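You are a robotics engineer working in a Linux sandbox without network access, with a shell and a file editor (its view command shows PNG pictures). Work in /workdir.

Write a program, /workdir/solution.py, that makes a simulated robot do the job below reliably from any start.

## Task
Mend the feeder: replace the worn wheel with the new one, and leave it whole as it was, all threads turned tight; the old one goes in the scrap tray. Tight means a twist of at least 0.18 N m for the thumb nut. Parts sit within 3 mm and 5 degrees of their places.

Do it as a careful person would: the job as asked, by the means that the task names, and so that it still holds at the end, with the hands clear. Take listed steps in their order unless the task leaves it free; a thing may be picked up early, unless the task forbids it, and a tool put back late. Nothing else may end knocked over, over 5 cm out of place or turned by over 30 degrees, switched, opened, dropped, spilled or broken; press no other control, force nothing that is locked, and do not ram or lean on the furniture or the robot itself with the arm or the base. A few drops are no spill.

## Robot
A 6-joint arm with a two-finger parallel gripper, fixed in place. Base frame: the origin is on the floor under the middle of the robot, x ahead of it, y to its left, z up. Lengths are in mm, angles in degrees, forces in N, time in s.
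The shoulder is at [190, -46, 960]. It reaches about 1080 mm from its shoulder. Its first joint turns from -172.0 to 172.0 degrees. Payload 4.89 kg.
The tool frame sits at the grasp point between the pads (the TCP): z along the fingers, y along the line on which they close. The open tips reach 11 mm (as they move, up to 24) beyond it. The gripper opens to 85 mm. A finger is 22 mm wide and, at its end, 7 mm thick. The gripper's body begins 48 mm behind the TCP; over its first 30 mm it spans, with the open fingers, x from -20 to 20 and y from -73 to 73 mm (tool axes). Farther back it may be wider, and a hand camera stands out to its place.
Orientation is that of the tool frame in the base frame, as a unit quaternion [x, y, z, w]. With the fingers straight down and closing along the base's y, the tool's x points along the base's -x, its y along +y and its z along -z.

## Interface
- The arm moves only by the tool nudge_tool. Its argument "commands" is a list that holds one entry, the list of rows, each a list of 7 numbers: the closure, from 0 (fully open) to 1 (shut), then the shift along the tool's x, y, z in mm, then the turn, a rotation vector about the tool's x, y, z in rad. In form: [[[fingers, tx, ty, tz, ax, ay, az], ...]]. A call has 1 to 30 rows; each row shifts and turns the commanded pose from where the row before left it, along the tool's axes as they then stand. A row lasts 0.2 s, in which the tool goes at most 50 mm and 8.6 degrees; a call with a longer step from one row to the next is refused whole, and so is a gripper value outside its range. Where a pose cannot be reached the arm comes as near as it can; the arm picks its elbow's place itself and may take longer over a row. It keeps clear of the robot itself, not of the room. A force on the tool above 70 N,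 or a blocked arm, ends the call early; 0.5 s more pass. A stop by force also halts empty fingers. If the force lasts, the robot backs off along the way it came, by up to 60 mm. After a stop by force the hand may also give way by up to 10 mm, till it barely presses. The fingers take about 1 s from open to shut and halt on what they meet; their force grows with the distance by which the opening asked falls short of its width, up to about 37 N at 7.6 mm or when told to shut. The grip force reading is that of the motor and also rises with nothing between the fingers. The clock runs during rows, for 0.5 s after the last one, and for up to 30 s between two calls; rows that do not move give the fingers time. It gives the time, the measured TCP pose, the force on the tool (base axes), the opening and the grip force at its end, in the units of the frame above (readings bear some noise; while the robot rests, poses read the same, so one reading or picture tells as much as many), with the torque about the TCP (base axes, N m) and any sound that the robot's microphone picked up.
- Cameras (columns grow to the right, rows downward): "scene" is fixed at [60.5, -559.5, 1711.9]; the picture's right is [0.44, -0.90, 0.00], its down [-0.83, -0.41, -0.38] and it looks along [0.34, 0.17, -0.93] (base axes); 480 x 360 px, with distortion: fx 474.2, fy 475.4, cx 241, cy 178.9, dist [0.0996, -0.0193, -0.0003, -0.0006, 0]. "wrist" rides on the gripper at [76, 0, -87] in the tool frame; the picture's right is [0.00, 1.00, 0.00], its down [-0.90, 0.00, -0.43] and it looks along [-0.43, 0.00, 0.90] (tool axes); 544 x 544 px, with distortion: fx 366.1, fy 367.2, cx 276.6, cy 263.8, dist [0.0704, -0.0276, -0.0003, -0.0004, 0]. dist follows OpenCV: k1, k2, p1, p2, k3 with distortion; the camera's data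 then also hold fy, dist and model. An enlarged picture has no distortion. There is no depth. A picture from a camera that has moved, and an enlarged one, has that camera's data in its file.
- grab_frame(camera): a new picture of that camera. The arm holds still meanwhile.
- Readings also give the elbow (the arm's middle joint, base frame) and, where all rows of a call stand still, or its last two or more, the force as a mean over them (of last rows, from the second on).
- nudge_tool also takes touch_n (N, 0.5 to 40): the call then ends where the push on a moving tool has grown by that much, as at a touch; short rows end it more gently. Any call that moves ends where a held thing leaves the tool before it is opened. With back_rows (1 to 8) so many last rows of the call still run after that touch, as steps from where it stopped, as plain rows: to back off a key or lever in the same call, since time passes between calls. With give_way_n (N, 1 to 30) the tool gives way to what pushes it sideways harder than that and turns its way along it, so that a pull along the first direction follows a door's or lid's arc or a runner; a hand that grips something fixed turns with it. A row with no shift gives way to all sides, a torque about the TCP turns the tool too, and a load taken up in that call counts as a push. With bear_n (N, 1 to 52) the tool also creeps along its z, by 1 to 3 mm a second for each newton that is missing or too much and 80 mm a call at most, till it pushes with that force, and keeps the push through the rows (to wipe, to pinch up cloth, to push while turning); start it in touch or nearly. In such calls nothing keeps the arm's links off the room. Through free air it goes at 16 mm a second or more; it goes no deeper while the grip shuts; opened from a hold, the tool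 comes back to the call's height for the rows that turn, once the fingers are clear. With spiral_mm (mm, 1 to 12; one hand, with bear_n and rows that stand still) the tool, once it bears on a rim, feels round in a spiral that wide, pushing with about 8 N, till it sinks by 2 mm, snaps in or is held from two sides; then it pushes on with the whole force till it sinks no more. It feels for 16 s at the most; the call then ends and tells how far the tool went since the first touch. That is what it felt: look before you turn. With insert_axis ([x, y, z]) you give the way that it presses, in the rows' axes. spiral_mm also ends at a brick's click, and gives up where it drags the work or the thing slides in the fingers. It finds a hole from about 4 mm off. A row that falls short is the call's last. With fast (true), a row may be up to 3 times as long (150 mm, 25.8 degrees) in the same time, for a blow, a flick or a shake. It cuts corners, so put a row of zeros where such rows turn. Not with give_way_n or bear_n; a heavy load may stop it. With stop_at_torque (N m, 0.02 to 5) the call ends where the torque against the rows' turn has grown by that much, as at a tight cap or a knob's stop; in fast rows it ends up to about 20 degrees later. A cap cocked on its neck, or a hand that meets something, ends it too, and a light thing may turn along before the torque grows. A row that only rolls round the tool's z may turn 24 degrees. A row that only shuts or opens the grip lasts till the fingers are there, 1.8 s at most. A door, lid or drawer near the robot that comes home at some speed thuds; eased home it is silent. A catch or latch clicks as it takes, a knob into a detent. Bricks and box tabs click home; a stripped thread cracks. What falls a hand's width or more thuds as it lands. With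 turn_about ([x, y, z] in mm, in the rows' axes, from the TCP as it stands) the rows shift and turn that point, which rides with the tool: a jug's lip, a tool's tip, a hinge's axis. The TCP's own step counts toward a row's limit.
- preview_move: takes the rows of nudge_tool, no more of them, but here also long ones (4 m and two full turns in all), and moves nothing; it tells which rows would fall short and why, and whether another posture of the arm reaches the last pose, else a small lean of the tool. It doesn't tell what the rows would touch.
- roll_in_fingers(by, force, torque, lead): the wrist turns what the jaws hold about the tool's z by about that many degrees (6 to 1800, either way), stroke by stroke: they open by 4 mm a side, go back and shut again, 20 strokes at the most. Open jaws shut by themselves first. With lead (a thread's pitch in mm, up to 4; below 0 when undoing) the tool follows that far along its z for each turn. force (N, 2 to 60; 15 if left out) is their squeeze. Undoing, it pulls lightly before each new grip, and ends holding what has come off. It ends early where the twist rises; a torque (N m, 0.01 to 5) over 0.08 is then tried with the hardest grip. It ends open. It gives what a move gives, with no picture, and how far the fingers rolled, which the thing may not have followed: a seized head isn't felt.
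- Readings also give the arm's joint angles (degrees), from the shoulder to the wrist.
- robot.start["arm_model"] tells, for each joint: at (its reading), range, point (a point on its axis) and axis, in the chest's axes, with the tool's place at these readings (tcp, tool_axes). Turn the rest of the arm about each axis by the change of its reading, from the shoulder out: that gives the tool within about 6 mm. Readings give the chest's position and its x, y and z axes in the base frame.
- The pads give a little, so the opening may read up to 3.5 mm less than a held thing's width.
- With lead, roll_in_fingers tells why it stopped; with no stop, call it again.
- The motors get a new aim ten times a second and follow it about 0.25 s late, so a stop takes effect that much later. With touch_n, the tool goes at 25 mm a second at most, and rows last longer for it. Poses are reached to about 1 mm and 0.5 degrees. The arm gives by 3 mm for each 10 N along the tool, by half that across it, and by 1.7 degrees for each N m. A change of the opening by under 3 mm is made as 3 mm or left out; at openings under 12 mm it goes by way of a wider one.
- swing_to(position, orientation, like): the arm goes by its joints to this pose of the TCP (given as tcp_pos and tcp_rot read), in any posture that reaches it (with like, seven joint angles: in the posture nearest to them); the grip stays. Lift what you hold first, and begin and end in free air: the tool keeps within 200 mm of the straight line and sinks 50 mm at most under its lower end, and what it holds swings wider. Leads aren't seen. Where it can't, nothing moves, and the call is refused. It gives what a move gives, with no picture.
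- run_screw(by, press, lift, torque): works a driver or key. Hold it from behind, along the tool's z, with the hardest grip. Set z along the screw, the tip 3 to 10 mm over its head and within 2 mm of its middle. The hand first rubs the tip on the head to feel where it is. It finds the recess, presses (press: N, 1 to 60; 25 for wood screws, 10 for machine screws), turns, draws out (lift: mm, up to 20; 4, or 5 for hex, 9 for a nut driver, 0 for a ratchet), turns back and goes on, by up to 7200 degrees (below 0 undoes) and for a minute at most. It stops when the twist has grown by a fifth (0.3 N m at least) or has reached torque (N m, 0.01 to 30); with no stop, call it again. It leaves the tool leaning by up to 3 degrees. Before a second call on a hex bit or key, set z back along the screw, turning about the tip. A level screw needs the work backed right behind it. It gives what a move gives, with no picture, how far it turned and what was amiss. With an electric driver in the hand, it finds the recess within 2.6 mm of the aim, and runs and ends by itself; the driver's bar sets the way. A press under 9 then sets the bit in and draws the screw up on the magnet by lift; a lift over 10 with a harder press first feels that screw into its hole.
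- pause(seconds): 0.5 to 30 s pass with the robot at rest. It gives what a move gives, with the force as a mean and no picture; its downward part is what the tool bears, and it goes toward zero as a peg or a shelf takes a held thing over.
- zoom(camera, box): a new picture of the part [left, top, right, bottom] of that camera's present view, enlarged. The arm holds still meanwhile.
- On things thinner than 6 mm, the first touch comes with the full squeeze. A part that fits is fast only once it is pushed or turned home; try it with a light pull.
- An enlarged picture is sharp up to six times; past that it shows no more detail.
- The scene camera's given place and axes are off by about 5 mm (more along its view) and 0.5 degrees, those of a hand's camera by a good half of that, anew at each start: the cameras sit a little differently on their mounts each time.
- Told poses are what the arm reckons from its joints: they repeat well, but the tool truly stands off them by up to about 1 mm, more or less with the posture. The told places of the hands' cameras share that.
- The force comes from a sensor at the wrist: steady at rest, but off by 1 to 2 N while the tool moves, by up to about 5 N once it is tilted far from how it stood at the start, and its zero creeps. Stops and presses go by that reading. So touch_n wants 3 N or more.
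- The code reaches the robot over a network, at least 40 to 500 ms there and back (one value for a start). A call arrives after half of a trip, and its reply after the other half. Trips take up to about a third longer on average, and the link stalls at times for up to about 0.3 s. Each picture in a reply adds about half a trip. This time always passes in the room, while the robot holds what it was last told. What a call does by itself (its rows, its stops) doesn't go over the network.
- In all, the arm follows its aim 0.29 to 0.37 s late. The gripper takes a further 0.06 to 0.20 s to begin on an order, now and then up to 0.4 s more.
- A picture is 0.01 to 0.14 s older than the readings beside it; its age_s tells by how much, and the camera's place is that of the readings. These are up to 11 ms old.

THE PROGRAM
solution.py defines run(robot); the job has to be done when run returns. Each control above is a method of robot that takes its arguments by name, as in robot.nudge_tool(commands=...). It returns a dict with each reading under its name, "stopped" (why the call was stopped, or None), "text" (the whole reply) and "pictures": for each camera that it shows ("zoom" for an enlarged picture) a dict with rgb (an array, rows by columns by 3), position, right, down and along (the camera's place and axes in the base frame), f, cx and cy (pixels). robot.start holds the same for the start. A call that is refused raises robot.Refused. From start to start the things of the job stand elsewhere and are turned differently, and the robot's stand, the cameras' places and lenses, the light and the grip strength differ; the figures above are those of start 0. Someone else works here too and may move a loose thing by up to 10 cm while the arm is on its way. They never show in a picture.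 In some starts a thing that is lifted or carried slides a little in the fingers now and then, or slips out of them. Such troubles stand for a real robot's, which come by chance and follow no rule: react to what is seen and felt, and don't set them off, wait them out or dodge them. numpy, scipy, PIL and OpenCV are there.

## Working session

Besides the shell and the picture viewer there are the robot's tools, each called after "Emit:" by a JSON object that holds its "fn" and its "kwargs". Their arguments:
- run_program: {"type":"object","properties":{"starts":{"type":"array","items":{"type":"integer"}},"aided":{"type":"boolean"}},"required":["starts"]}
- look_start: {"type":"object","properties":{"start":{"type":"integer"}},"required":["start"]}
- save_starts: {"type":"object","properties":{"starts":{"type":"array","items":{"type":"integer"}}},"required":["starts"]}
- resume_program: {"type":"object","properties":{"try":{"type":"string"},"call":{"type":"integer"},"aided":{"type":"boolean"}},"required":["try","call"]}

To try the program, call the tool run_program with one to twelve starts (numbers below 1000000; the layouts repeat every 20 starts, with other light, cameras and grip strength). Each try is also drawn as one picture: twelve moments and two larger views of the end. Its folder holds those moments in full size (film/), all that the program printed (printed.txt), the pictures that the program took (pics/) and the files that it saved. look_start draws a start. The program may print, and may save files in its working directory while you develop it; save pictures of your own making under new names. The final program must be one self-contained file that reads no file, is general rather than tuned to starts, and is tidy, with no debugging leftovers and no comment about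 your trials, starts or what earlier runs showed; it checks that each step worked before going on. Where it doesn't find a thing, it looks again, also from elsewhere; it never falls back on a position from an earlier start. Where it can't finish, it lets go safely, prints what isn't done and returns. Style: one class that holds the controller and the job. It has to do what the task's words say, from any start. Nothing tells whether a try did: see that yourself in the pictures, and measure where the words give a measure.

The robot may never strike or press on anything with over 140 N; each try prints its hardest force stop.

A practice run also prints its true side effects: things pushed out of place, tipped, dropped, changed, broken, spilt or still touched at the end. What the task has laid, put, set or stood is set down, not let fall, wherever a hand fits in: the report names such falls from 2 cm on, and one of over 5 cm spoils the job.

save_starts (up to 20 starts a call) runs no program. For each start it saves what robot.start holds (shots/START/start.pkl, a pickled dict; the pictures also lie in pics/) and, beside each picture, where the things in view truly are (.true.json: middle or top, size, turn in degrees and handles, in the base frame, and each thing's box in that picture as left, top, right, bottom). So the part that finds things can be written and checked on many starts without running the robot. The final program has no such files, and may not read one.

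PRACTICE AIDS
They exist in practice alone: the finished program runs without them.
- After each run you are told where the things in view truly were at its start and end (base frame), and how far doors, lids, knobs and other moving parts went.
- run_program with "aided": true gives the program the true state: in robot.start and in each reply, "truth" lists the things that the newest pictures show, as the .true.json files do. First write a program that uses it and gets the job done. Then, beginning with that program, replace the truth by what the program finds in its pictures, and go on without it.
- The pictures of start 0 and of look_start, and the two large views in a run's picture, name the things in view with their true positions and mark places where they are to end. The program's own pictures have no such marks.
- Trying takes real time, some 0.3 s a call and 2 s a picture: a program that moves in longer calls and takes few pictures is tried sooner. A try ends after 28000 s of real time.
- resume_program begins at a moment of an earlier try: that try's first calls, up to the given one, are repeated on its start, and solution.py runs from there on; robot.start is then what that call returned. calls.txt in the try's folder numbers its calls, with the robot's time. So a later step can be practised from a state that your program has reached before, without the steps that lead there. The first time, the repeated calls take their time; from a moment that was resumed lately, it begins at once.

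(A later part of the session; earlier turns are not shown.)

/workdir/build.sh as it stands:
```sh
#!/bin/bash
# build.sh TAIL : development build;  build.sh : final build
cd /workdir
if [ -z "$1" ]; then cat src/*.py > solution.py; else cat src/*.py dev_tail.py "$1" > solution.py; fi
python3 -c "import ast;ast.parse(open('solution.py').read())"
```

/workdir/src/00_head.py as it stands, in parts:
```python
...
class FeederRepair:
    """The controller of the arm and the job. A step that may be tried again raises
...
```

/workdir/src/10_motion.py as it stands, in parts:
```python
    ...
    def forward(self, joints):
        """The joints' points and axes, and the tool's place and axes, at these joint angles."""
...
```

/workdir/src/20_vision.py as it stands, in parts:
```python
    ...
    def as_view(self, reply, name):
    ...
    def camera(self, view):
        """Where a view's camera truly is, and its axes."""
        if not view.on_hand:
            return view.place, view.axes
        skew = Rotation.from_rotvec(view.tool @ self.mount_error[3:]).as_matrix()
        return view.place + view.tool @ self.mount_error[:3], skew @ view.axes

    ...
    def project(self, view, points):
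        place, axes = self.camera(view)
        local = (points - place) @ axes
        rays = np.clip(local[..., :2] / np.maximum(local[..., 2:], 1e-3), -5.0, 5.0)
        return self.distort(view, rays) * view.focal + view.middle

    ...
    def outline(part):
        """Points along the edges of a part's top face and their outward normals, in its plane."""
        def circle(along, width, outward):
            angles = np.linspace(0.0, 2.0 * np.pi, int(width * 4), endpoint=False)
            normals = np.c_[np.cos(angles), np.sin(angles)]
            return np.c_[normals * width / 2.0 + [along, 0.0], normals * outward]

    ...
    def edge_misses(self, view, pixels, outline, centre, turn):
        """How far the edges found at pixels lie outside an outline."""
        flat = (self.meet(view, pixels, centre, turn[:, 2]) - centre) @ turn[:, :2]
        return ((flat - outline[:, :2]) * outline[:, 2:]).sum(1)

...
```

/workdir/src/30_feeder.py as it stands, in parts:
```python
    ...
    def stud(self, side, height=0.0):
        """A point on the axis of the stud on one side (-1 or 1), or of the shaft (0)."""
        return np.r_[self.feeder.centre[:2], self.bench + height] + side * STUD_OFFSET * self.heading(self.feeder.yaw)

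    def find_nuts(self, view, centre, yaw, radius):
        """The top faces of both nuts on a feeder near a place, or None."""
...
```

```bash
cd /workdir; cat src/20_vision.py; cat src/30_feeder.py
```

```text
    # ------------------------------------------------------------------ pictures

    def as_view(self, reply, name):
        picture = reply["pictures"][name]
        left, _, right = np.linalg.svd(np.array([picture["right"], picture["down"], picture["along"]], float).T)
        return Record(rgb=np.asarray(picture["rgb"], np.float32), place=np.array(picture["position"], float),
                      axes=left @ right, focal=np.array([picture["f"], picture.get("fy", picture["f"])]),
                      middle=np.array([picture["cx"], picture["cy"]]),
                      dist=np.array(picture.get("dist", np.zeros(5)), float), on_hand=name != "scene",
                      tcp=np.array(reply["tcp_pos"], float), opening=reply["opening"],
                      tool=Rotation.from_quat(reply["tcp_rot"]).as_matrix())

    def look(self, camera="wrist"):
        self.now = self.robot.grab_frame(camera=camera)
        return self.as_view(self.now, camera)

    def look_closely(self, offset, radius):
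        """An enlarged picture of the surroundings of a point given in the tool frame."""
        view = self.as_view(self.robot.start, "wrist")
        point = view.tcp + view.tool @ offset
        half = radius * view.focal[0] / np.linalg.norm(point - view.place)
        middle = np.clip(self.project(view, point), half, np.array(view.rgb.shape[1::-1]) - half)
        self.now = self.robot.zoom(camera="wrist", box=[int(edge) for edge in np.r_[middle - half, middle + half]])
        return self.as_view(self.now, "zoom")

    def camera(self, view):
        """Where a view's camera truly is, and its axes."""
        if not view.on_hand:
            return view.place, view.axes
        skew = Rotation.from_rotvec(view.tool @ self.mount_error[3:]).as_matrix()
        return view.place + view.tool @ self.mount_error[:3], skew @ view.axes

    @staticmethod
    def distort(view, rays):
        k1, k2, p1, p2, k3 = view.dist
        x, y = rays[..., 0], rays[..., 1]
        r2 = np.minimum(x * x + y * y, 1.5)
        radial = 1.0 + r2 * (k1 + r2 * (k2 + r2 * k3))
        return np.stack([x * radial + 2 * p1 * x * y + p2 * (r2 + 2 * x * x),
                         y * radial + 2 * p2 * x * y + p1 * (r2 + 2 * y * y)], -1)

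    def project(self, view, points):
        place, axes = self.camera(view)
        local = (points - place) @ axes
        rays = np.clip(local[..., :2] / np.maximum(local[..., 2:], 1e-3), -5.0, 5.0)
        return self.distort(view, rays) * view.focal + view.middle

    def meet(self, view, pixels, origin, normal=UP):
        """The points where the rays through pixels meet a plane."""
        place, axes = self.camera(view)
        seen = (pixels - view.middle) / view.focal
        rays = seen
        for _ in range(6):
            rays = rays + seen - self.distort(view, rays)
        rays = np.concatenate([rays, np.ones_like(rays[..., :1])], -1) @ axes.T
        return place + rays * (((origin - place) @ normal) / (rays @ normal))[..., None]

    @staticmethod
    def sample(image, pixels):
        pixels = pixels.astype(np.float32)
        return cv2.remap(image, pixels[..., 0], pixels[..., 1], cv2.INTER_LINEAR, borderMode=cv2.BORDER_REPLICATE)

    def unhidden(self, view):
        """The pixels of a view that the hand does not cover, without the picture's border."""
        clear = np.zeros(view.rgb.shape[:2], np.uint8)
        clear[2:-2, 2:-2] = 1
        if view.on_hand:
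            inner, tip = view.opening / 2.0 - 2.0, self.tip_reach(view.opening) + 3.0
            hulls = [[(x, side * y, z) for x in (-14.0, 14.0) for y, z in corners]
                     for side in (-1.0, 1.0)
                     for corners in ([(inner, tip), (inner + 16, tip), (inner + 30, tip - 42), (inner, tip - 42)],
                                     [(inner, tip - 34), (inner + 30, tip - 30), (80, -38), (80, -70), (12, -70)])]
            hulls.append([(x, y, z) for x in (-22.0, 22.0) for y in (-45.0, 45.0) for z in (-42.0, -70.0)])
            for hull in hulls:
                outline = self.project(view, view.tcp + np.array(hull) @ view.tool.T)
                cv2.fillConvexPoly(clear, cv2.convexHull(outline.astype(np.int32)), 0)
        return clear

    @staticmethod
    def tip_reach(opening):
        """How far the finger tips reach beyond the TCP."""
        return np.interp(opening, [0.0, 20.0, 40.0, 60.0, 85.0], [TIP_REACH, 23.8, 22.3, 19.0, 11.0])

    def plan_view(self, view, middle, half, cell):
        """A view redrawn from straight above on the level plane through middle."""
        steps = np.arange(-round(half / cell), round(half / cell) + 1) * cell
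        points = middle + np.stack([*np.meshgrid(steps, steps), np.zeros((len(steps), len(steps)))], -1)
        pixels = self.project(view, points)
        seen = self.sample(self.unhidden(view), pixels) > 0
        return Record(rgb=self.sample(view.rgb, pixels), seen=seen, points=points, cell=cell)

    @staticmethod
    def tints(rgb):
        """The logarithms of red and of blue over green, which shade leaves much as they are."""
        light = np.log(rgb + 4.0)
        return light[..., 0] - light[..., 1], light[..., 2] - light[..., 1]

    def colour_mask(self, rgb, colour):
        red, blue = self.tints(cv2.GaussianBlur(rgb, (0, 0), 0.7))
        if colour == "blue":
            return (blue - red > max(0.7, np.median(blue - red) + 0.35)) & (rgb[..., 2] > 30)
        if colour == "orange":
            return (red > 0.4) & (red < 1.1) & (blue < -0.7) & (rgb[..., 0] > 50)
        return (red > 0.7) & (red + blue > 0.3) & (rgb[..., 0] > 35)

    # ------------------------------------------------------------------ outlines

    @staticmethod
    def outline(part):
        """Points along the edges of a part's top face and their outward normals, in its plane."""
        def circle(along, width, outward):
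            angles = np.linspace(0.0, 2.0 * np.pi, int(width * 4), endpoint=False)
            normals = np.c_[np.cos(angles), np.sin(angles)]
            return np.c_[normals * width / 2.0 + [along, 0.0], normals * outward]

        if part is not COVER:
            return np.vstack([circle(0.0, part.width, 1.0), circle(0.0, part.bore, -1.0)])
        edges = [circle(0.0, part.bore, -1.0)]
        for side in (-1.0, 1.0):
            edges.append(circle(side * STUD_OFFSET, part.stud_bore, -1.0))
            edges.append([(x, side * part.width / 2, 0.0, side) for x in np.linspace(-53.0, 53.0, 54)])
            edges.append([(side * part.length / 2, y, side, 0.0) for y in np.linspace(-17.0, 17.0, 24)])
        return np.vstack(edges)

    def match(self, plan, outline):
        """For each cell of a plan view, how well the edges around it run along an outline (-1 to 1)."""
        light = cv2.GaussianBlur(np.sqrt(plan.rgb + 4.0), (0, 0), 0.9)
        dy, dx = np.gradient(light, axis=(0, 1))
        strength = (dx * dx + dy * dy).sum(2) + 0.01
        fields = [plan.seen * field.sum(2) / strength for field in (dx * dx - dy * dy, 2.0 * dx * dy)]
        reach = int(np.abs(outline[:, :2]).max() / plan.cell) + 2
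        columns, rows = (np.round(outline[:, :2] / plan.cell).astype(int) + reach).T
        score = 0.0
        for field, weight in zip(fields, (outline[:, 2] ** 2 - outline[:, 3] ** 2, 2 * outline[:, 2] * outline[:, 3])):
            kernel = np.zeros((2 * reach + 1, 2 * reach + 1), np.float32)
            np.add.at(kernel, (rows, columns), weight / len(outline))
            score = score + cv2.filter2D(field.astype(np.float32), -1, kernel, borderType=cv2.BORDER_CONSTANT)
        return score

    def edge_pixels(self, view, outline, centre, turn, reach):
        """The pixel of the sharpest colour step within reach of each point of an outline, and
        whether there is a clear step at all."""
        steps = np.linspace(-1.6 * reach, 1.6 * reach, 49)
        pixel_size = np.linalg.norm(centre - view.place) / view.focal[0]

        def pixels_at(shifts):
            flat = outline[:, None, :2] + shifts[..., None] * outline[:, None, 2:]
            return self.project(view, centre + flat @ turn[:, :2].T)

        pixels = pixels_at(steps[None, :])
        blur = max(0.6 * pixel_size, 0.08) / (steps[1] - steps[0])
        profile = self.sample(cv2.GaussianBlur(view.rgb, (0, 0), 0.7), pixels)
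        slope = np.linalg.norm(ndimage.gaussian_filter1d(profile, blur, 1, order=1, mode="nearest"), axis=2) * blur
        best = np.argmax(slope * (np.abs(steps) <= reach) * (1.0 - 0.4 * (steps / reach) ** 2), 1)
        each = np.arange(len(outline))
        for _ in range(3):
            best = np.clip(best - 1 + np.argmax([slope[each, best + k] for k in (-1, 0, 1)], 0), 2, len(steps) - 3)
        before, peak, after = (slope[each, best + k] for k in (-1, 0, 1))
        fraction = 0.5 * (after - before) / np.maximum(2.0 * peak - before - after, 1e-6)
        found = pixels_at((steps[best] + np.clip(fraction, -0.5, 0.5) * (steps[1] - steps[0]))[:, None])[:, 0]
        inside = np.all((found > 2) & (found < np.array(view.rgb.shape[1::-1]) - 3), 1)
        return found, inside & (peak > 0.8) & (peak >= np.maximum(before, after))

    def edge_misses(self, view, pixels, outline, centre, turn):
        """How far the edges found at pixels lie outside an outline."""
        flat = (self.meet(view, pixels, centre, turn[:, 2]) - centre) @ turn[:, :2]
        return ((flat - outline[:, :2]) * outline[:, 2:]).sum(1)

    def fit_outline(self, view, outline, pose, slack, reaches=(1.5, 0.8, 0.6)):
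        """Fits an outline to a view. pose gives the face's centre and axes for a set of changes,
        which are expected to be about as large as slack."""
        changes, slack = np.zeros(len(slack)), np.array(slack)
        pixel_size = np.linalg.norm(pose(changes)[0] - view.place) / view.focal[0]
        blur = max(0.3 * pixel_size, 0.06)
        for reach in reaches:
            pixels, clear = self.edge_pixels(view, outline, *pose(changes), max(reach, 1.5 * pixel_size))

            def misses(trial):
                return self.edge_misses(view, pixels[clear], outline[clear], *pose(trial))

            changes = least_squares(lambda trial: np.r_[misses(trial) / blur, trial / slack], changes,
                                    loss="cauchy", x_scale=slack, max_nfev=25).x
        clear[clear] = np.abs(misses(changes)) < 2.5 * blur
        centre, turn = pose(changes)
        return Record(centre=centre, turn=turn, changes=changes, share=clear.mean(), pixels=pixels[clear],
                      outline=outline[clear], view=view)

    def find_ring(self, view, part, near, radius):
        """The best fit of a ring's level top face within radius of a point."""
        outline = self.outline(part)
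        cell = max(0.4, 0.8 * np.linalg.norm(near - view.place) / view.focal[0])
        plan = self.plan_view(view, near, radius + part.width, cell)
        score = self.match(plan, outline) * (np.linalg.norm(plan.points - near, axis=2) <= radius)
        start = plan.points[np.unravel_index(np.argmax(score), score.shape)]
        return self.fit_face(view, part, start)

    def fit_face(self, view, part, start, yaw=0.0, depth_slack=4.0):
        """Fits a part's level top face; its height follows from its size in the picture."""
        ray = start - self.camera(view)[0]

        def pose(changes):
            centre = start + np.r_[changes[:2], 0.0] + changes[2] * ray / ray[2]
            return centre, self.spin(yaw + (changes[3] if part is COVER else 0.0))

        return self.fit_outline(view, self.outline(part), pose, [3.0, 3.0, depth_slack, 3.0])

    # ------------------------------------------------------------------ finding the feeder

    def blue_plates(self, view, height):
        """Blue patches of about the cover's size, taken to lie at a height: centre, yaw and size."""
        mask = self.colour_mask(view.rgb, "blue") & (self.unhidden(view) > 0)
        patches, count = ndimage.label(mask)
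        plates = []
        for index, box in enumerate(ndimage.find_objects(patches), 1):
            pixels = np.argwhere(patches[box] == index)[:, ::-1] + [box[1].start, box[0].start]
            if len(pixels) < 25:
                continue
            flat = self.meet(view, pixels.astype(float), height * UP)[:, :2]
            middle, size, yaw = cv2.minAreaRect(flat.astype(np.float32))
            if 50.0 < max(size) < 190.0 and 15.0 < min(size) < 100.0:
                plates.append(Record(centre=np.r_[middle, height], yaw=yaw + (90.0 if size[1] > size[0] else 0.0),
                                     length=max(size), width=min(size), pixels=pixels))
        return plates

    def feeder_guesses(self, view):
        """Places in a view that look like the feeder, the likeliest first. Its drawings on the
        leaflet look much the same, but they are smaller and have bright paper all round."""
        orange = self.colour_mask(view.rgb, "orange")
        guesses = []
        for plate in self.blue_plates(view, self.bench + COVER.seat + COVER.height):
            middle = plate.pixels.mean(0)
            size = COVER.length * view.focal[0] / np.linalg.norm(plate.centre - view.place)
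            rows, columns = np.indices(orange.shape)
            distance = np.hypot(columns - middle[0], rows - middle[1]) / size
            if orange[distance < 0.7].mean() > 0.01 and np.linalg.norm(plate.centre[:2]) < 1200.0:
                around = view.rgb[(distance > 0.8) & (distance < 1.3)].mean(1)
                paper = np.percentile(around, 35) / np.percentile(view.rgb.mean(2), 97)
                guesses.append((paper + abs(np.log(plate.length / COVER.length)), plate))
        return [plate for _, plate in sorted(guesses, key=lambda guess: guess[0])]

    def overlook(self, point, height=SURVEY_HEIGHT):
        """A picture of a point's surroundings, from above it or from as near as the arm gets."""
        yaw = self.unwound(point, self.bearing(point))
        for back in range(0, 700, 25):
            place = np.r_[point[:2], self.bench + height] - back * self.heading(yaw)
            lean = min(np.degrees(np.arctan2(0.6 * back, height + 90.0)), 30.0)
            if self.posture(place, yaw, lean) is not None:
                self.travel(place, yaw, lean)
                return self.look()
        raise InterruptedError("the arm cannot look there")

    def stud(self, side, height=0.0):
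        """A point on the axis of the stud on one side (-1 or 1), or of the shaft (0)."""
        return np.r_[self.feeder.centre[:2], self.bench + height] + side * STUD_OFFSET * self.heading(self.feeder.yaw)

    def find_nuts(self, view, centre, yaw, radius):
        """The top faces of both nuts on a feeder near a place, or None."""
        cell = max(0.4, 0.8 * np.linalg.norm(centre - view.place) / view.focal[0])
        plan = self.plan_view(view, centre, radius + 75.0, cell)
        score = self.match(plan, self.outline(NUT))
        near = np.linalg.norm(plan.points - centre, axis=2) <= radius
        best = (-1.0,)
        for turn in np.arange(-12.0, 12.1, 1.0):
            for scale in (0.96, 0.98, 1.0, 1.02, 1.04):
                arm = scale * STUD_OFFSET * self.heading(yaw + turn)
                cells = np.round(arm[1::-1] / cell).astype(int)
                both = np.minimum(np.roll(score, cells, (0, 1)), np.roll(score, -cells, (0, 1))) * near
                if both.max() > best[0]:
                    best = (both.max(), plan.points[np.unravel_index(np.argmax(both), both.shape)], arm)
        fits = [self.fit_face(view, NUT, best[1] + side * best[2]) for side in (-1.0, 1.0)]
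        return fits if best[0] > 0.25 and min(fit.share for fit in fits) > 0.5 else None

    def try_feeder(self, guess):
        """Looks whether a guess is the feeder; if so, notes where it stands."""
        view = self.overlook(guess.centre)
        top = self.bench + NUT.seat + NUT.height
        for plate in self.feeder_guesses(view):
            if abs(plate.length - COVER.length) < 18.0:
                fits = self.find_nuts(view, np.r_[plate.centre[:2], top], plate.yaw, 25.0)
                if fits:
                    across = fits[1].centre - fits[0].centre
                    self.feeder = Record(centre=np.r_[(fits[0].centre + fits[1].centre)[:2] / 2.0, top],
                                         yaw=np.degrees(np.arctan2(across[1], across[0])))
                    if (self.feeder.yaw - self.bearing(plate.centre)) % 360.0 > 180.0:
                        self.feeder.yaw += 180.0
                    self.feeder.facing = self.unwound(plate.centre, self.feeder.yaw - 90.0)
                    return True
        return False

    def locate_feeder(self):
        self.move_to_height(max(self.hand_place()[2], self.bench + SURVEY_HEIGHT))
        for _ in range(2):
            if any(self.try_feeder(guess) for guess in self.feeder_guesses(self.look("scene"))[:3]):
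                return
        start = self.bearing(self.hand_place())
        for bearing in sorted(range(-120, 121, 30), key=lambda angle: abs(angle - start)):
            view = self.overlook(680.0 * self.heading(bearing))
            if any(self.try_feeder(guess) for guess in self.feeder_guesses(view)[:2]):
                return
        raise RuntimeError("the feeder was not found")

    def measure_feeder(self):
        """Finds the studs and the hand camera's true seat from several views of the nuts. Such
        views leave the height open, so a finger tip feels for that."""
        self.open_to(FULL_OPENING)
        sights = []
        for turn, above in ((0.0, 170.0), (0.0, 55.0), (-90.0, 60.0), (-140.0, 110.0), (90.0, 60.0), (140.0, 110.0)):
            place, yaw = self.feeder.centre + above * UP, self.feeder.facing + turn
            if self.posture(place, yaw) is not None:
                self.travel(place, yaw)
                self.rest(1)
                fits = self.find_nuts(self.look(), self.feeder.centre, self.feeder.yaw, 22.0)
                sights += [(turn, side, fit) for side, fit in zip((-1.0, 1.0), fits or [])]
        if len({turn for turn, _, _ in sights}) < 3:
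            raise RuntimeError("the nuts were not seen from enough sides")
        self.adjust(sights, height_slack=30.0)
        self.open_to(0.0)
        self.travel(self.stud(1.0, NUT.seat + NUT.height + TIP_REACH + 16.0), self.feeder.facing)
        if self.move_to_height(self.hand_place()[2] - 32.0, step=1.5, touch_n=3.0):
            raise RuntimeError("the nut was not felt where it was seen")
        self.rest()
        self.feeder.centre[2] = self.hand_place()[2] - TIP_REACH
        self.adjust(sights, height_slack=0.01)
        self.move_to_height(self.bench + CARRY_HEIGHT)

    def adjust(self, sights, height_slack):
        """Fits the feeder's pose and the camera's seat to all the edges that were seen of the nuts."""
        centre, yaw = self.feeder.centre.copy(), self.feeder.yaw
        slack = np.r_[[4.0] * 3, [0.007] * 3, 30.0, 30.0, height_slack, 10.0]

        def misses(changes):
            self.mount_error = changes[:6]
            arm = STUD_OFFSET * self.heading(yaw + changes[9])
            edges = [self.edge_misses(fit.view, fit.pixels, fit.outline, centre + changes[6:9] + side * arm, np.eye(3))
                     for _, side, fit in sights]
            return np.r_[np.concatenate(edges) / 1.5, changes / slack]

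        changes = least_squares(misses, np.r_[self.mount_error, np.zeros(4)], x_scale=slack).x
        self.spread = 1.5 * np.sqrt(np.mean(misses(changes)[:-10] ** 2))
        if self.spread > 0.8:
            raise RuntimeError("the views of the feeder do not agree")
        self.feeder.centre, self.feeder.yaw = centre + changes[6:9], yaw + changes[9]
        self.feeder.facing += changes[9]
        self.bench = self.feeder.centre[2] - NUT.seat - NUT.height
```

```bash
cd /workdir; cat dev_tail.py; echo ------; cat d_survey.py; echo -----; cat mont.py; ls; ls runs; nproc; free -g
```

```text
import pickle, time, os, traceback
np.set_printoptions(suppress=True, precision=2, linewidth=200)
class Tap:
    """development only: logs calls and saves replies with pictures"""
    def __init__(s, robot):
        s.r=robot; s.start=robot.start; s.n=0; s.k=0; s.log=open('log.txt','w'); pickle.dump(robot.start,open('start.pkl','wb')); s.truth={}
    def __getattr__(s, name):
        def f(**kw):
            import sys
            fr=sys._getframe(1); names=[]
            while fr and len(names)<7:
                if fr.f_code.co_name not in ('send','follow','<genexpr>','move','run','<module>','attempt','<lambda>'): names.append(fr.f_code.co_name)
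                if fr.f_code.co_name=='run': break
                fr=fr.f_back
            l=getattr(s.r,name)(**kw); s.n+=1
            tag='<'.join(names[:4])
            if l.get('pictures'):
                l2=dict(l); l2['tag']=tag; l2['state']=s.state() if 'state' in s.__dict__ else None
                pickle.dump(l2,open(f'v{s.n:03d}.pkl','wb'))
                cv2.imwrite(f'v{s.n:03d}.png',list(l['pictures'].values())[0]['rgb'][...,::-1])
            extra={k:v for k,v in l.items() if k not in ('stopped','text','time_s','tcp_pos','tcp_rot','force','moment','opening','finger_force','joint angles','elbow','chest position','chest axes','truth','pictures','mean force') and not k.startswith(('joints allow','stopped'))}
            o={k:v for k,v in kw.items() if k not in('commands','camera','box')}
            s.log.write(f"{s.n} t{l['time_s']} {name[:5]} {tag} p{l['tcp_pos']} j7={l['joint angles'][6]} F{l['force']} Mz{l['moment'][2]} o{l['opening']}/{l['finger_force']:.0f} {o or ''} {(l['stopped'] or '')[:60]} {extra or ''}\n"); s.log.flush()
            if 'heard' in l: print('   [heard]', l['heard'], s.n, l['time_s'], tag)
            return l
        return f
------
def run(robot):
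    tap=Tap(robot); j=FeederRepair(tap)
    tap.state=lambda: dict(mount=j.mount_error.copy(), bench=j.bench, feeder=None if j.feeder is None else dict(vars(j.feeder)))
    t=time.process_time()
    j.locate_feeder(); print('coarse', j.feeder)
    j.measure_feeder()
    print('RES', j.feeder.centre, round(j.feeder.yaw,2), 'bench',round(j.bench,2), 'mount', j.mount_error[:3], np.degrees(j.mount_error[3:]), 'spread', round(j.spread,3), 'cpu', round(time.process_time()-t,1))
    j.open_to(85)
    f=j.heading(j.feeder.facing); s=j.heading(j.feeder.yaw)
    for a,b in ((-40,170),(-110,0),(60,0),(-40,-170)):
        j.overlook(j.feeder.centre+a*f+b*s)
    j.look('scene')
-----
import cv2, numpy as np, sys
# usage: mont.py out size cols files...
out,size,cols=sys.argv[1],int(sys.argv[2]),int(sys.argv[3])
ims=[]
for f in sys.argv[4:]:
    im=cv2.imread(f)
    if im is None: print('missing',f); continue
    k=size/max(im.shape[:2]); im=cv2.resize(im,None,fx=k,fy=k,interpolation=cv2.INTER_AREA if k<1 else cv2.INTER_CUBIC)
    c=np.zeros((size,size,3),np.uint8); c[:im.shape[0],:im.shape[1]]=im[:size,:size]
    cv2.putText(c,'/'.join(f.split('/')[-3:])[-38:],(3,13),0,0.42,(0,255,255),1)
    ims.append(c)
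while len(ims)%cols: ims.append(np.zeros_like(ims[0]))
cv2.imwrite(out,np.vstack([np.hstack(ims[i:i+cols]) for i in range(0,len(ims),cols)]))
build.sh
col.py
d_survey.py
dev_tail.py
lib.py
mont.py
pics
runs
shots
solution.py
src
start0
t1.py
tab.py
002_start1
003_start0
004_start0
005_start0
006_start0
007_start0
008_start0
009_start0
010_start0
011_start1
011_start10
011_start11
011_start12
011_start13
011_start14
011_start18
011_start19
011_start2
011_start4
011_start7
011_start8
2
               total        used        free      shared  buff/cache   available
Mem:               3           0           3           0           0           3
Swap:              0           0           0
```

```bash
cd /workdir; python3 -c "
import pickle
s=pickle.load(open('shots/1/start.pkl','rb'))
for k,v in s.items():
    if k in('pictures','truth','text'): continue
    print(k,v)
for n,p in s['pictures'].items():
    print(n,{k:v for k,v in p.items() if k!='rgb'})
"; ls runs/008_start0 | head -50; python3 -c "
import pickle
s=pickle.load(open('/workdir/runs/008_start0/bush_held.pkl','rb'))
print(type(s), s.keys())
for k,v in s.items():
    if k!='rgb' and k!='pictures' and k!='truth': print(k,v)
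"
```

```text
stopped None
time_s 0.0
tcp_pos [232.5, 433.8, 1069.1]
tcp_rot [0.0, 1.0, 0.0, 0.0]
force [-0.4, 0.5, 0.0]
moment [-0.07, -0.05, 0.01]
opening 85.3
finger_force 0.0
joint angles [51.6, -5.1, 0.0, 105.7, 100.5, 90.0, 51.6]
elbow [31.0, -25.0, 1383.1]
chest position [0.1, -0.0, 960.0]
chest axes [[1.0, 0.0, 0.0], [0.0, 1.0, 0.0], [0.0, 0.0, 1.0]]
arm_model {'at': [51.62, -5.13, 0.0, 105.72, 100.55, 89.99, 51.62], 'range': [[-170.0, 170.0], [-95.0, 112.0], [0.0, 0.0], [2.0, 164.0], [-66.0, 273.0], [-170.0, 170.0], [-175.0, 175.0]], 'point': [[60.0, 0.0, 0.0], [-48.2, 85.7, 0.0], [-48.2, 85.7, 0.0], [30.9, -25.4, 423.3], [270.2, 276.6, 351.2], [170.6, 355.5, 351.2], [232.6, 433.8, 251.2]], 'axis': [[0.0, 0.0, 1.0], [-0.7839, 0.6209, 0.0], [0.0, 0.0, 0.0], [-0.7839, 0.6209, 0.0], [0.7839, -0.6209, 0.0], [-0.6209, -0.7839, 0.0008], [-0.0007, -0.0005, -1.0]], 'slides': [False, False, False, False, False, False, False], 'tcp': [232.5, 433.8, 109.1], 'tool_axes': [[-1.0, -0.0001, 0.0007], [-0.0001, 1.0, -0.0005], [-0.0007, -0.0005, -1.0]]}
scene {'position': array([ 979.2, -407.7, 1712. ]), 'right': array([0.8103, 0.586 , 0.    ]), 'down': array([ 0.3855, -0.533 , -0.7532]), 'along': array([-0.4414,  0.6103, -0.6578]), 'f': 474.2, 'cx': 241.0, 'cy': 178.9, 'fy': 475.4, 'dist': array([ 0.0996, -0.0193, -0.0003, -0.0006,  0.    ]), 'model': 'radial', 'age_s': 0.038}
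wrist {'position': array([ 156.7,  433. , 1156.5]), 'right': array([1.e-03, 1.e+00, 8.e-04]), 'down': array([ 0.9031, -0.0013,  0.4294]), 'along': array([ 4.294e-01,  3.000e-04, -9.031e-01]), 'f': 366.1, 'cx': 276.6, 'cy': 263.8, 'fy': 367.2, 'dist': array([ 0.0704, -0.0276, -0.0003, -0.0004,  0.    ]), 'model': 'radial', 'age_s': 0.023}
bare.pkl
bare.png
bares.pkl
bares.png
barev.pkl
barev.png
bush_held.pkl
bush_held.png
bush_pre.pkl
bush_pre.png
bush_scene.pkl
bush_scene.png
calls.txt
cover_held.pkl
cover_held.png
film
film.png
open.pkl
open.png
openvz.pkl
openvz.png
openz.pkl
openz.png
own.pkl
own.png
pics
printed.txt
solution.py
wheel_above.pkl
wheel_above.png
wheel_pre.pkl
wheel_pre.png
wheel_scene.pkl
wheel_scene.png
worn_held.pkl
worn_held.png
<class 'dict'> dict_keys(['stopped', 'text', '3.41 times; it has an f, cx and cy of its own', 'truth', 'pictures'])
stopped None
text 3.41 times; it has an f, cx and cy of its own
3.41 times; it has an f, cx and cy of its own 
```

```bash
cd /workdir; python3 - <<'E'
import re
p='src/20_vision.py'; s=open(p).read()
old=s[s.index("    def as_view"):s.index("    def camera(self")]
new='''    def as_view(self, picture, on_hand=True):
        """A picture with its camera's data, and the pose that the tool had when it was taken."""
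        def pose_of(shot):
            left, _, right = np.linalg.svd(np.array([shot["right"], shot["down"], shot["along"]], float).T)
            return np.array(shot["position"], float), left @ right

        start = self.robot.start
        first_place, first_axes = pose_of(start["pictures"]["wrist"])
        place, axes = pose_of(picture)
        moved = axes @ first_axes.T
        return Record(rgb=np.asarray(picture["rgb"], np.float32), place=place, axes=axes, on_hand=on_hand,
                      focal=np.array([picture["f"], picture.get("fy", picture["f"])]),
                      middle=np.array([picture["cx"], picture["cy"]]),
                      dist=np.array(picture.get("dist", np.zeros(5)), float), opening=self.now["opening"],
                      tcp=place + moved @ (start["tcp_pos"] - first_place),
                      tool=moved @ self.forward(np.array(start["arm_model"]["at"]))[3])

    def look(self, camera="wrist"):
        return self.as_view(self.robot.grab_frame(camera=camera)["pictures"][camera], camera == "wrist")

    def look_closely(self, offset, radius):
        """An enlarged picture of the surroundings of a point given in the tool frame."""
        view = self.as_view(self.robot.start["pictures"]["wrist"])
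        point = view.tcp + view.tool @ offset
        half = radius * view.focal[0] / np.linalg.norm(point - view.place)
        middle = np.clip(self.project(view, point), half, np.array(view.rgb.shape[1::-1]) - half)
        box = [int(edge) for edge in np.r_[middle - half, middle + half]]
        return self.as_view(self.robot.zoom(camera="wrist", box=box)["pictures"]["zoom"])

'''
s=s.replace(old,new); open(p,'w').write(s)
p='dev_tail.py'; s=open(p).read()
s=s.replace("""            l=getattr(s.r,name)(**kw); s.n+=1
""","""            l=getattr(s.r,name)(**kw); s.n+=1
            if 'time_s' in l: s.last={k:v for k,v in l.items() if k not in ('pictures','truth','heard')}
            ret=l
            if 'time_s' not in l: l={**{k:s.last[k] for k in ('time_s','tcp_pos','tcp_rot','force','moment','opening','finger_force','joint angles')},**{k:v for k,v in l.items() if k in('pictures','truth','stopped','heard')}}
""").replace("            return l\n","            return ret\n").replace("s.truth={}","s.truth={}; s.last=robot.start")
open(p,'w').write(s)
E
./build.sh d_survey.py; rm -rf runs/011_*
```

```text
(no output)
```

Emit:
{"fn": "run_program", "kwargs": {"starts": [1], "aided": true}}

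```text
start 1: the program ran to its end; ended at 50 s after 37 calls; force stops 0; side effects: none; picture: runs/012_start1/film.png
truly, at the start (base frame, mm): new wheel middle [633.0, 299.0, 748.0], turned -77.0 degrees; feeder cover middle [580.0, 355.0, 835.0], turned 0.0 degrees; thumb nut middle [538.0, 355.0, 846.0], turned 0.0 degrees; thumb nut middle [622.0, 355.0, 846.0], turned 0.0 degrees; worn wheel middle [580.0, 355.0, 809.0], turned 0.0 degrees; scrap tray top [498.0, 220.0, 744.0], turned -11.0 degrees; blue plug middle [55.0, 295.0, 746.0], turned -90.0 degrees; yellow plug middle [123.0, 233.0, 747.0], turned -90.0 degrees; feeder leaflet middle [501.0, 656.0, 873.0], turned -10.0 degrees; insulating tape middle [220.0, 745.0, 749.0], turned 180.0 degrees
truly, at the end (base frame, mm): new wheel middle [633.0, 299.0, 748.0], turned -77.0 degrees; feeder cover middle [580.0, 355.0, 835.0], turned 0.0 degrees; thumb nut middle [538.0, 355.0, 846.0], turned 0.0 degrees; thumb nut middle [622.0, 355.0, 846.0], turned 0.0 degrees; worn wheel middle [580.0, 355.0, 809.0], turned 0.0 degrees; scrap tray top [498.0, 220.0, 744.0], turned -11.0 degrees; scrap tray middle [498.0, 220.0, 752.0], turned -11.0 degrees
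coarse namespace(centre=array([581.4 , 353.12, 854.  ]), yaw=np.float64(179.5854819643613), facing=np.float64(89.58548196436129))
RES [579.93 354.36 853.8 ] 179.87 bench 739.8 mount [ 1.79 -0.85 -1.71] [-0.54 -0.31  0.02] spread 0.534 cpu 2.3
```

```bash
cd /workdir; cat runs/012_start1/log.txt | cut -c1-200; python3 mont.py m.png 400 4 runs/012_start1/v*.png
```

```text
1 t0.9 nudge move_to_height<locate_feeder p[232.4, 433.8, 1080.1] j7=51.6 F[0.0, -0.5, -0.6] Mz0.02 o85.3/0   
2 t0.9 grab_ look<locate_feeder p[232.4, 433.8, 1080.1] j7=51.6 F[0.0, -0.5, -0.6] Mz0.02 o85.3/0   
3 t3.6 nudge travel<overlook<try_feeder<locate_feeder p[577.3, 358.0, 1080.0] j7=-12.6 F[-0.2, -0.2, -0.8] Mz0.02 o85.3/0   
4 t3.6 grab_ look<overlook<try_feeder<locate_feeder p[577.3, 358.0, 1080.0] j7=-12.6 F[-0.2, -0.2, -0.8] Mz0.02 o85.3/0   
5 t5.0 nudge open_to<measure_feeder p[576.8, 358.1, 1080.0] j7=-12.5 F[-0.3, -0.3, -0.4] Mz0.02 o85.3/0   
6 t7.3 nudge travel<measure_feeder p[581.4, 353.5, 1024.3] j7=-67.8 F[-0.3, -0.2, -0.4] Mz0.02 o85.3/0   
7 t8.2 nudge rest<measure_feeder p[581.5, 353.6, 1024.3] j7=-67.7 F[-0.3, -0.2, 0.1] Mz0.02 o85.3/0   
8 t8.2 grab_ look<measure_feeder p[581.5, 353.6, 1024.3] j7=-67.7 F[-0.3, -0.2, 0.1] Mz0.02 o85.3/0   
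9 t9.8 nudge travel<measure_feeder p[581.6, 353.5, 909.0] j7=-67.7 F[0.2, -0.3, 0.4] Mz0.0 o85.3/0   
10 t10.7 nudge rest<measure_feeder p[581.4, 353.4, 909.3] j7=-67.7 F[0.1, -0.5, 0.0] Mz0.0 o85.3/0   
11 t10.7 grab_ look<measure_feeder p[581.4, 353.4, 909.3] j7=-67.7 F[0.1, -0.5, 0.0] Mz0.0 o85.3/0   
12 t14.5 nudge travel<measure_feeder p[581.6, 352.4, 913.0] j7=22.3 F[0.0, -0.6, -0.2] Mz0.02 o85.3/0   
13 t15.4 nudge rest<measure_feeder p[581.7, 352.4, 913.0] j7=22.2 F[-0.2, -0.2, -0.6] Mz0.01 o85.3/0   
14 t15.4 grab_ look<measure_feeder p[581.7, 352.4, 913.0] j7=22.2 F[-0.2, -0.2, -0.6] Mz0.01 o85.3/0   
15 t18.1 nudge travel<measure_feeder p[581.2, 352.8, 964.4] j7=72.0 F[0.0, -0.6, -0.2] Mz0.0 o85.3/0   
16 t19.0 nudge rest<measure_feeder p[581.3, 352.8, 964.2] j7=71.8 F[-0.1, -0.5, -0.6] Mz0.0 o85.3/0   
17 t19.0 grab_ look<measure_feeder p[581.3, 352.8, 964.2] j7=71.8 F[-0.1, -0.5, -0.6] Mz0.0 o85.3/0   
18 t26.0 nudge travel<measure_feeder p[581.1, 353.2, 915.7] j7=-150.3 F[-0.3, -1.0, 0.9] Mz0.02 o85.3/0   
19 t26.9 nudge travel<measure_feeder p[581.0, 353.1, 914.3] j7=-157.9 F[-0.5, 0.6, 0.3] Mz0.02 o85.3/0   
20 t27.8 nudge rest<measure_feeder p[581.1, 353.0, 914.4] j7=-157.8 F[0.0, 0.7, 0.1] Mz0.03 o85.3/0   
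21 t27.8 grab_ look<measure_feeder p[581.1, 353.0, 914.4] j7=-157.8 F[0.0, 0.7, 0.1] Mz0.03 o85.3/0   
22 t30.3 nudge open_to<measure_feeder p[581.1, 353.0, 914.4] j7=-157.8 F[-0.1, 0.2, 0.1] Mz0.02 o0.0/26   
23 t33.4 nudge travel<measure_feeder p[538.3, 354.7, 903.4] j7=-66.3 F[1.2, 0.0, -0.2] Mz0.03 o0.0/26   
24 t34.3 nudge travel<measure_feeder p[536.8, 354.9, 893.1] j7=-66.3 F[0.3, 0.3, -0.4] Mz0.03 o0.0/27   
25 t37.5 nudge move_to_height<measure_feeder p[537.6, 354.6, 877.7] j7=-66.4 F[-0.3, 0.3, 0.6] Mz0.02 o0.0/26 {'touch_n': 3.0} stopped in row 13: the force on the tool changed by as much  
26 t38.8 nudge rest<measure_feeder p[537.6, 354.6, 877.8] j7=-66.4 F[0.3, 0.2, 0.2] Mz0.01 o0.0/26   
27 t40.0 nudge move_to_height<measure_feeder p[537.5, 354.8, 904.5] j7=-66.3 F[-0.3, -0.1, -0.7] Mz0.01 o0.0/26   
28 t42.1 nudge open_to p[537.6, 354.8, 904.3] j7=-66.3 F[-0.3, 0.1, -0.6] Mz0.02 o85.3/0   
29 t44.2 nudge travel<overlook p[410.4, 314.9, 1080.6] j7=-16.1 F[-0.3, -0.6, -0.5] Mz0.0 o85.3/0   
30 t44.2 grab_ look<overlook p[410.4, 314.9, 1080.6] j7=-16.1 F[-0.3, -0.6, -0.5] Mz0.0 o85.3/0   
31 t46.0 nudge travel<overlook p[579.5, 244.3, 1079.3] j7=-13.5 F[-0.6, 0.3, 0.3] Mz0.02 o85.3/0   
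32 t46.0 grab_ look<overlook p[579.5, 244.3, 1079.3] j7=-13.5 F[-0.6, 0.3, 0.3] Mz0.02 o85.3/0   
33 t48.0 nudge travel<overlook p[579.8, 415.1, 1079.8] j7=-11.3 F[0.8, -1.0, 0.7] Mz0.01 o85.3/0   
34 t48.0 grab_ look<overlook p[579.8, 415.1, 1079.8] j7=-11.3 F[0.8, -1.0, 0.7] Mz0.01 o85.3/0   
35 t49.8 nudge travel<overlook p[750.7, 313.2, 1079.6] j7=-10.3 F[-0.1, -0.2, -0.2] Mz0.0 o85.3/0   
36 t49.8 grab_ look<overlook p[750.7, 313.2, 1079.6] j7=-10.3 F[-0.1, -0.2, -0.2] Mz0.0 o85.3/0   
37 t49.8 grab_ look p[750.7, 313.2, 1079.6] j7=-10.3 F[-0.1, -0.2, -0.2] Mz0.0 o85.3/0   
```

View /workdir/m.png

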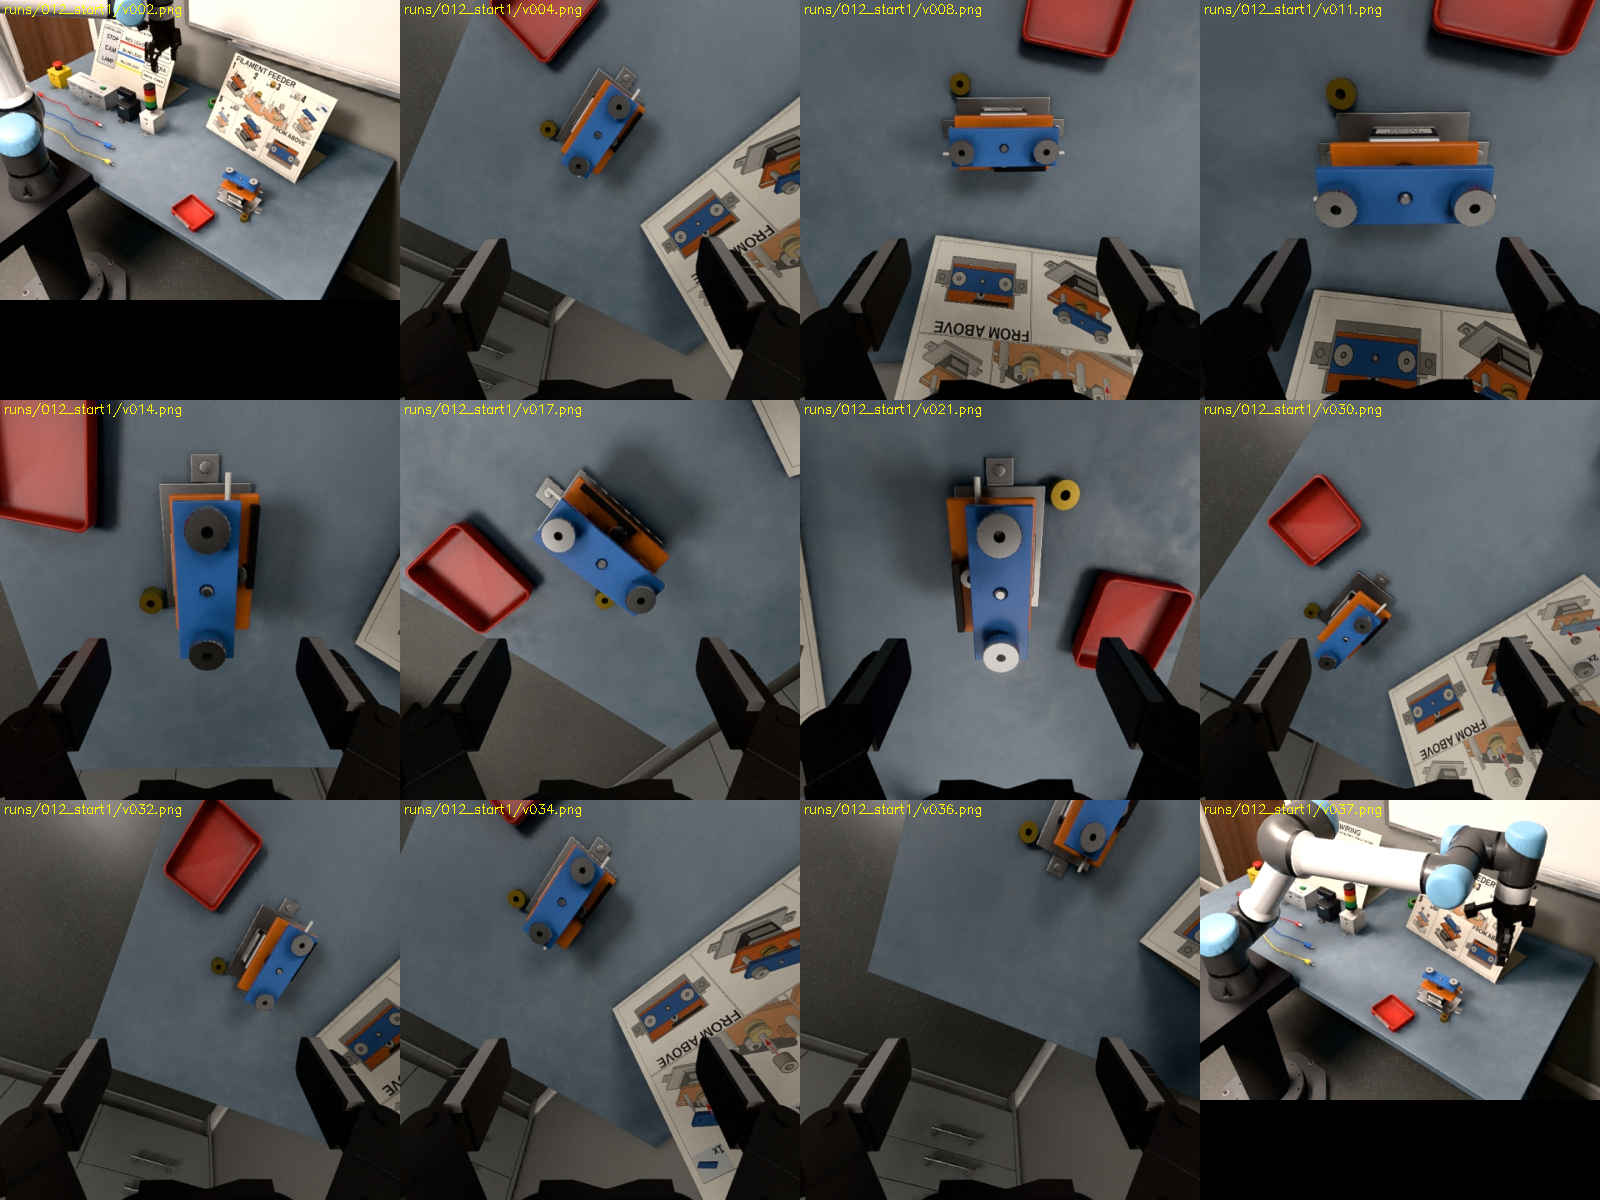

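```bash
cd /workdir; cat > off.py <<'E'
import pickle, glob, sys, numpy as np, cv2, importlib, types
np.set_printoptions(suppress=True, precision=2, linewidth=200)
src=''.join(open(f).read() for f in sorted(glob.glob('/workdir/src/*.py')))
S=types.ModuleType('S'); exec(compile(src,'S','exec'),S.__dict__)
from types import SimpleNamespace as R
def job(run):
    st=pickle.load(open(f'{run}/start.pkl','rb'))
    return S.FeederRepair(R(start=st))
def view(j,f,state=True):
    l=pickle.load(open(f,'rb')); j.now=l
    n,p=list(l['pictures'].items())[0]
    if state and l.get('state'):
        s=l['state']; j.mount_error=s['mount']; j.bench=s['bench']; j.feeder=None if s['feeder'] is None else R(**s['feeder'])
    v=j.as_view(p,n!='scene'); v.tag=l['tag']; v.truth=l.get('truth'); v.file=f
    return v
def draw(j,v,fits,k=3,box=None):
    im=cv2.resize(np.clip(v.rgb[...,::-1],0,255).astype(np.uint8),None,fx=k,fy=k,interpolation=cv2.INTER_CUBIC)
    for f in fits:
        for p in f.pixels: cv2.circle(im,tuple(int(round(x)) for x in (p+.5)*k-.5),1,(0,255,0),-1)
    if box is not None:
        a,b,c,d=[max(0,int(x*k)) for x in box]; im=im[b:d,a:c]
    return im
E
cat > t2.py <<'E'
from off import *
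run=sys.argv[1]
j=job(run); fs=sorted(glob.glob(run+'/v*.pkl'))
view(j,fs[-1]); m=j.mount_error.copy(); fe=j.feeder
ims=[]
for f in fs:
    v=view(j,f,False)
    if 'measure_feeder' not in v.tag: continue
    print(f, v.tcp-j.now['tcp_pos'])
    fits=j.find_nuts(v,fe.centre,fe.yaw,22)
    for side,ft in zip((-1,1),fits):
        mi=j.edge_misses(v,ft.pixels,ft.outline,j.stud(side,114),np.eye(3)); outer=np.hypot(*ft.outline[:,:2].T)>8
        def circ(sel):
            A=np.c_[ft.outline[sel,2:],np.ones(sel.sum())]; x=np.linalg.lstsq(A,mi[sel],rcond=None)[0]; return x, round(float(np.std(mi[sel]-A@x)),2), int(sel.sum())
        print('  ',side,ft.centre-j.stud(side,114),round(ft.share,2),'outer',*circ(outer),'inner',*circ(~outer))
        c=j.project(v,ft.centre); ims.append(cv2.resize(draw(j,v,[ft],4,[c[0]-42,c[1]-42,c[0]+42,c[1]+42]),(320,320)))
while len(ims)%5: ims.append(ims[0]*0)
cv2.imwrite('m.png',np.vstack([np.hstack(ims[i:i+5]) for i in range(0,len(ims),5)]))
E
python3 t2.py runs/012_start1
```

```text
runs/012_start1/v008.pkl [-0.23 -1.21  0.07]
   -1 [ 0.57  0.64 -3.06] 0.72 outer [ 0.04 -0.39 -0.15] 0.24 76 inner [0.43 0.06 0.31] 0.06 19
   1 [ -1.84   3.84 -11.95] 0.93 outer [ 0.19  0.19 -0.55] 0.15 95 inner [0.12 0.03 0.33] 0.04 28
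runs/012_start1/v011.pkl [-0.55 -1.32 -0.13]
   -1 [ 2.63  4.34 -7.58] 0.92 outer [ 0.46  0.15 -0.65] 0.08 93 inner [0.6  0.11 0.25] 0.04 28
   1 [-2.33  4.2  -7.24] 0.97 outer [-0.11  0.2  -0.61] 0.09 100 inner [-0.18  0.17  0.25] 0.03 28
runs/012_start1/v014.pkl [-0.12  0.16 -0.23]
   -1 [ 7.99  0.09 -9.11] 0.92 outer [ 0.69 -0.08 -0.75] 0.11 94 inner [ 0.7  -0.    0.17] 0.07 28
   1 [ 0.1   0.03 -2.42] 0.78 outer [-0.46 -0.02 -0.2 ] 0.11 93 inner [ 0.12 -0.06  0.23] 0.04 10
runs/012_start1/v017.pkl [ 0.55 -0.09 -0.14]
   -1 [ 0.31 -0.12 -0.74] 0.84 outer [-0.03  0.1  -0.07] 0.14 96 inner [ 0.62 -0.28  0.32] 0.03 15
   1 [  0.64  -3.38 -11.29] 0.98 outer [ 0.2  -0.14 -0.67] 0.1 101 inner [ 0.15 -0.26  0.34] 0.03 28
runs/012_start1/v021.pkl [ 0.66 -1.32  0.17]
   -1 [-1.63 -0.01 -7.77] 0.91 outer [ 0.35 -0.06 -0.63] 0.07 92 inner [ 0.3  -0.16  0.21] 0.04 28
   1 [-5.31 -0.13 -5.85] 1.0 outer [-0.53 -0.19 -0.49] 0.11 104 inner [-0.54 -0.22  0.32] 0.07 28
```

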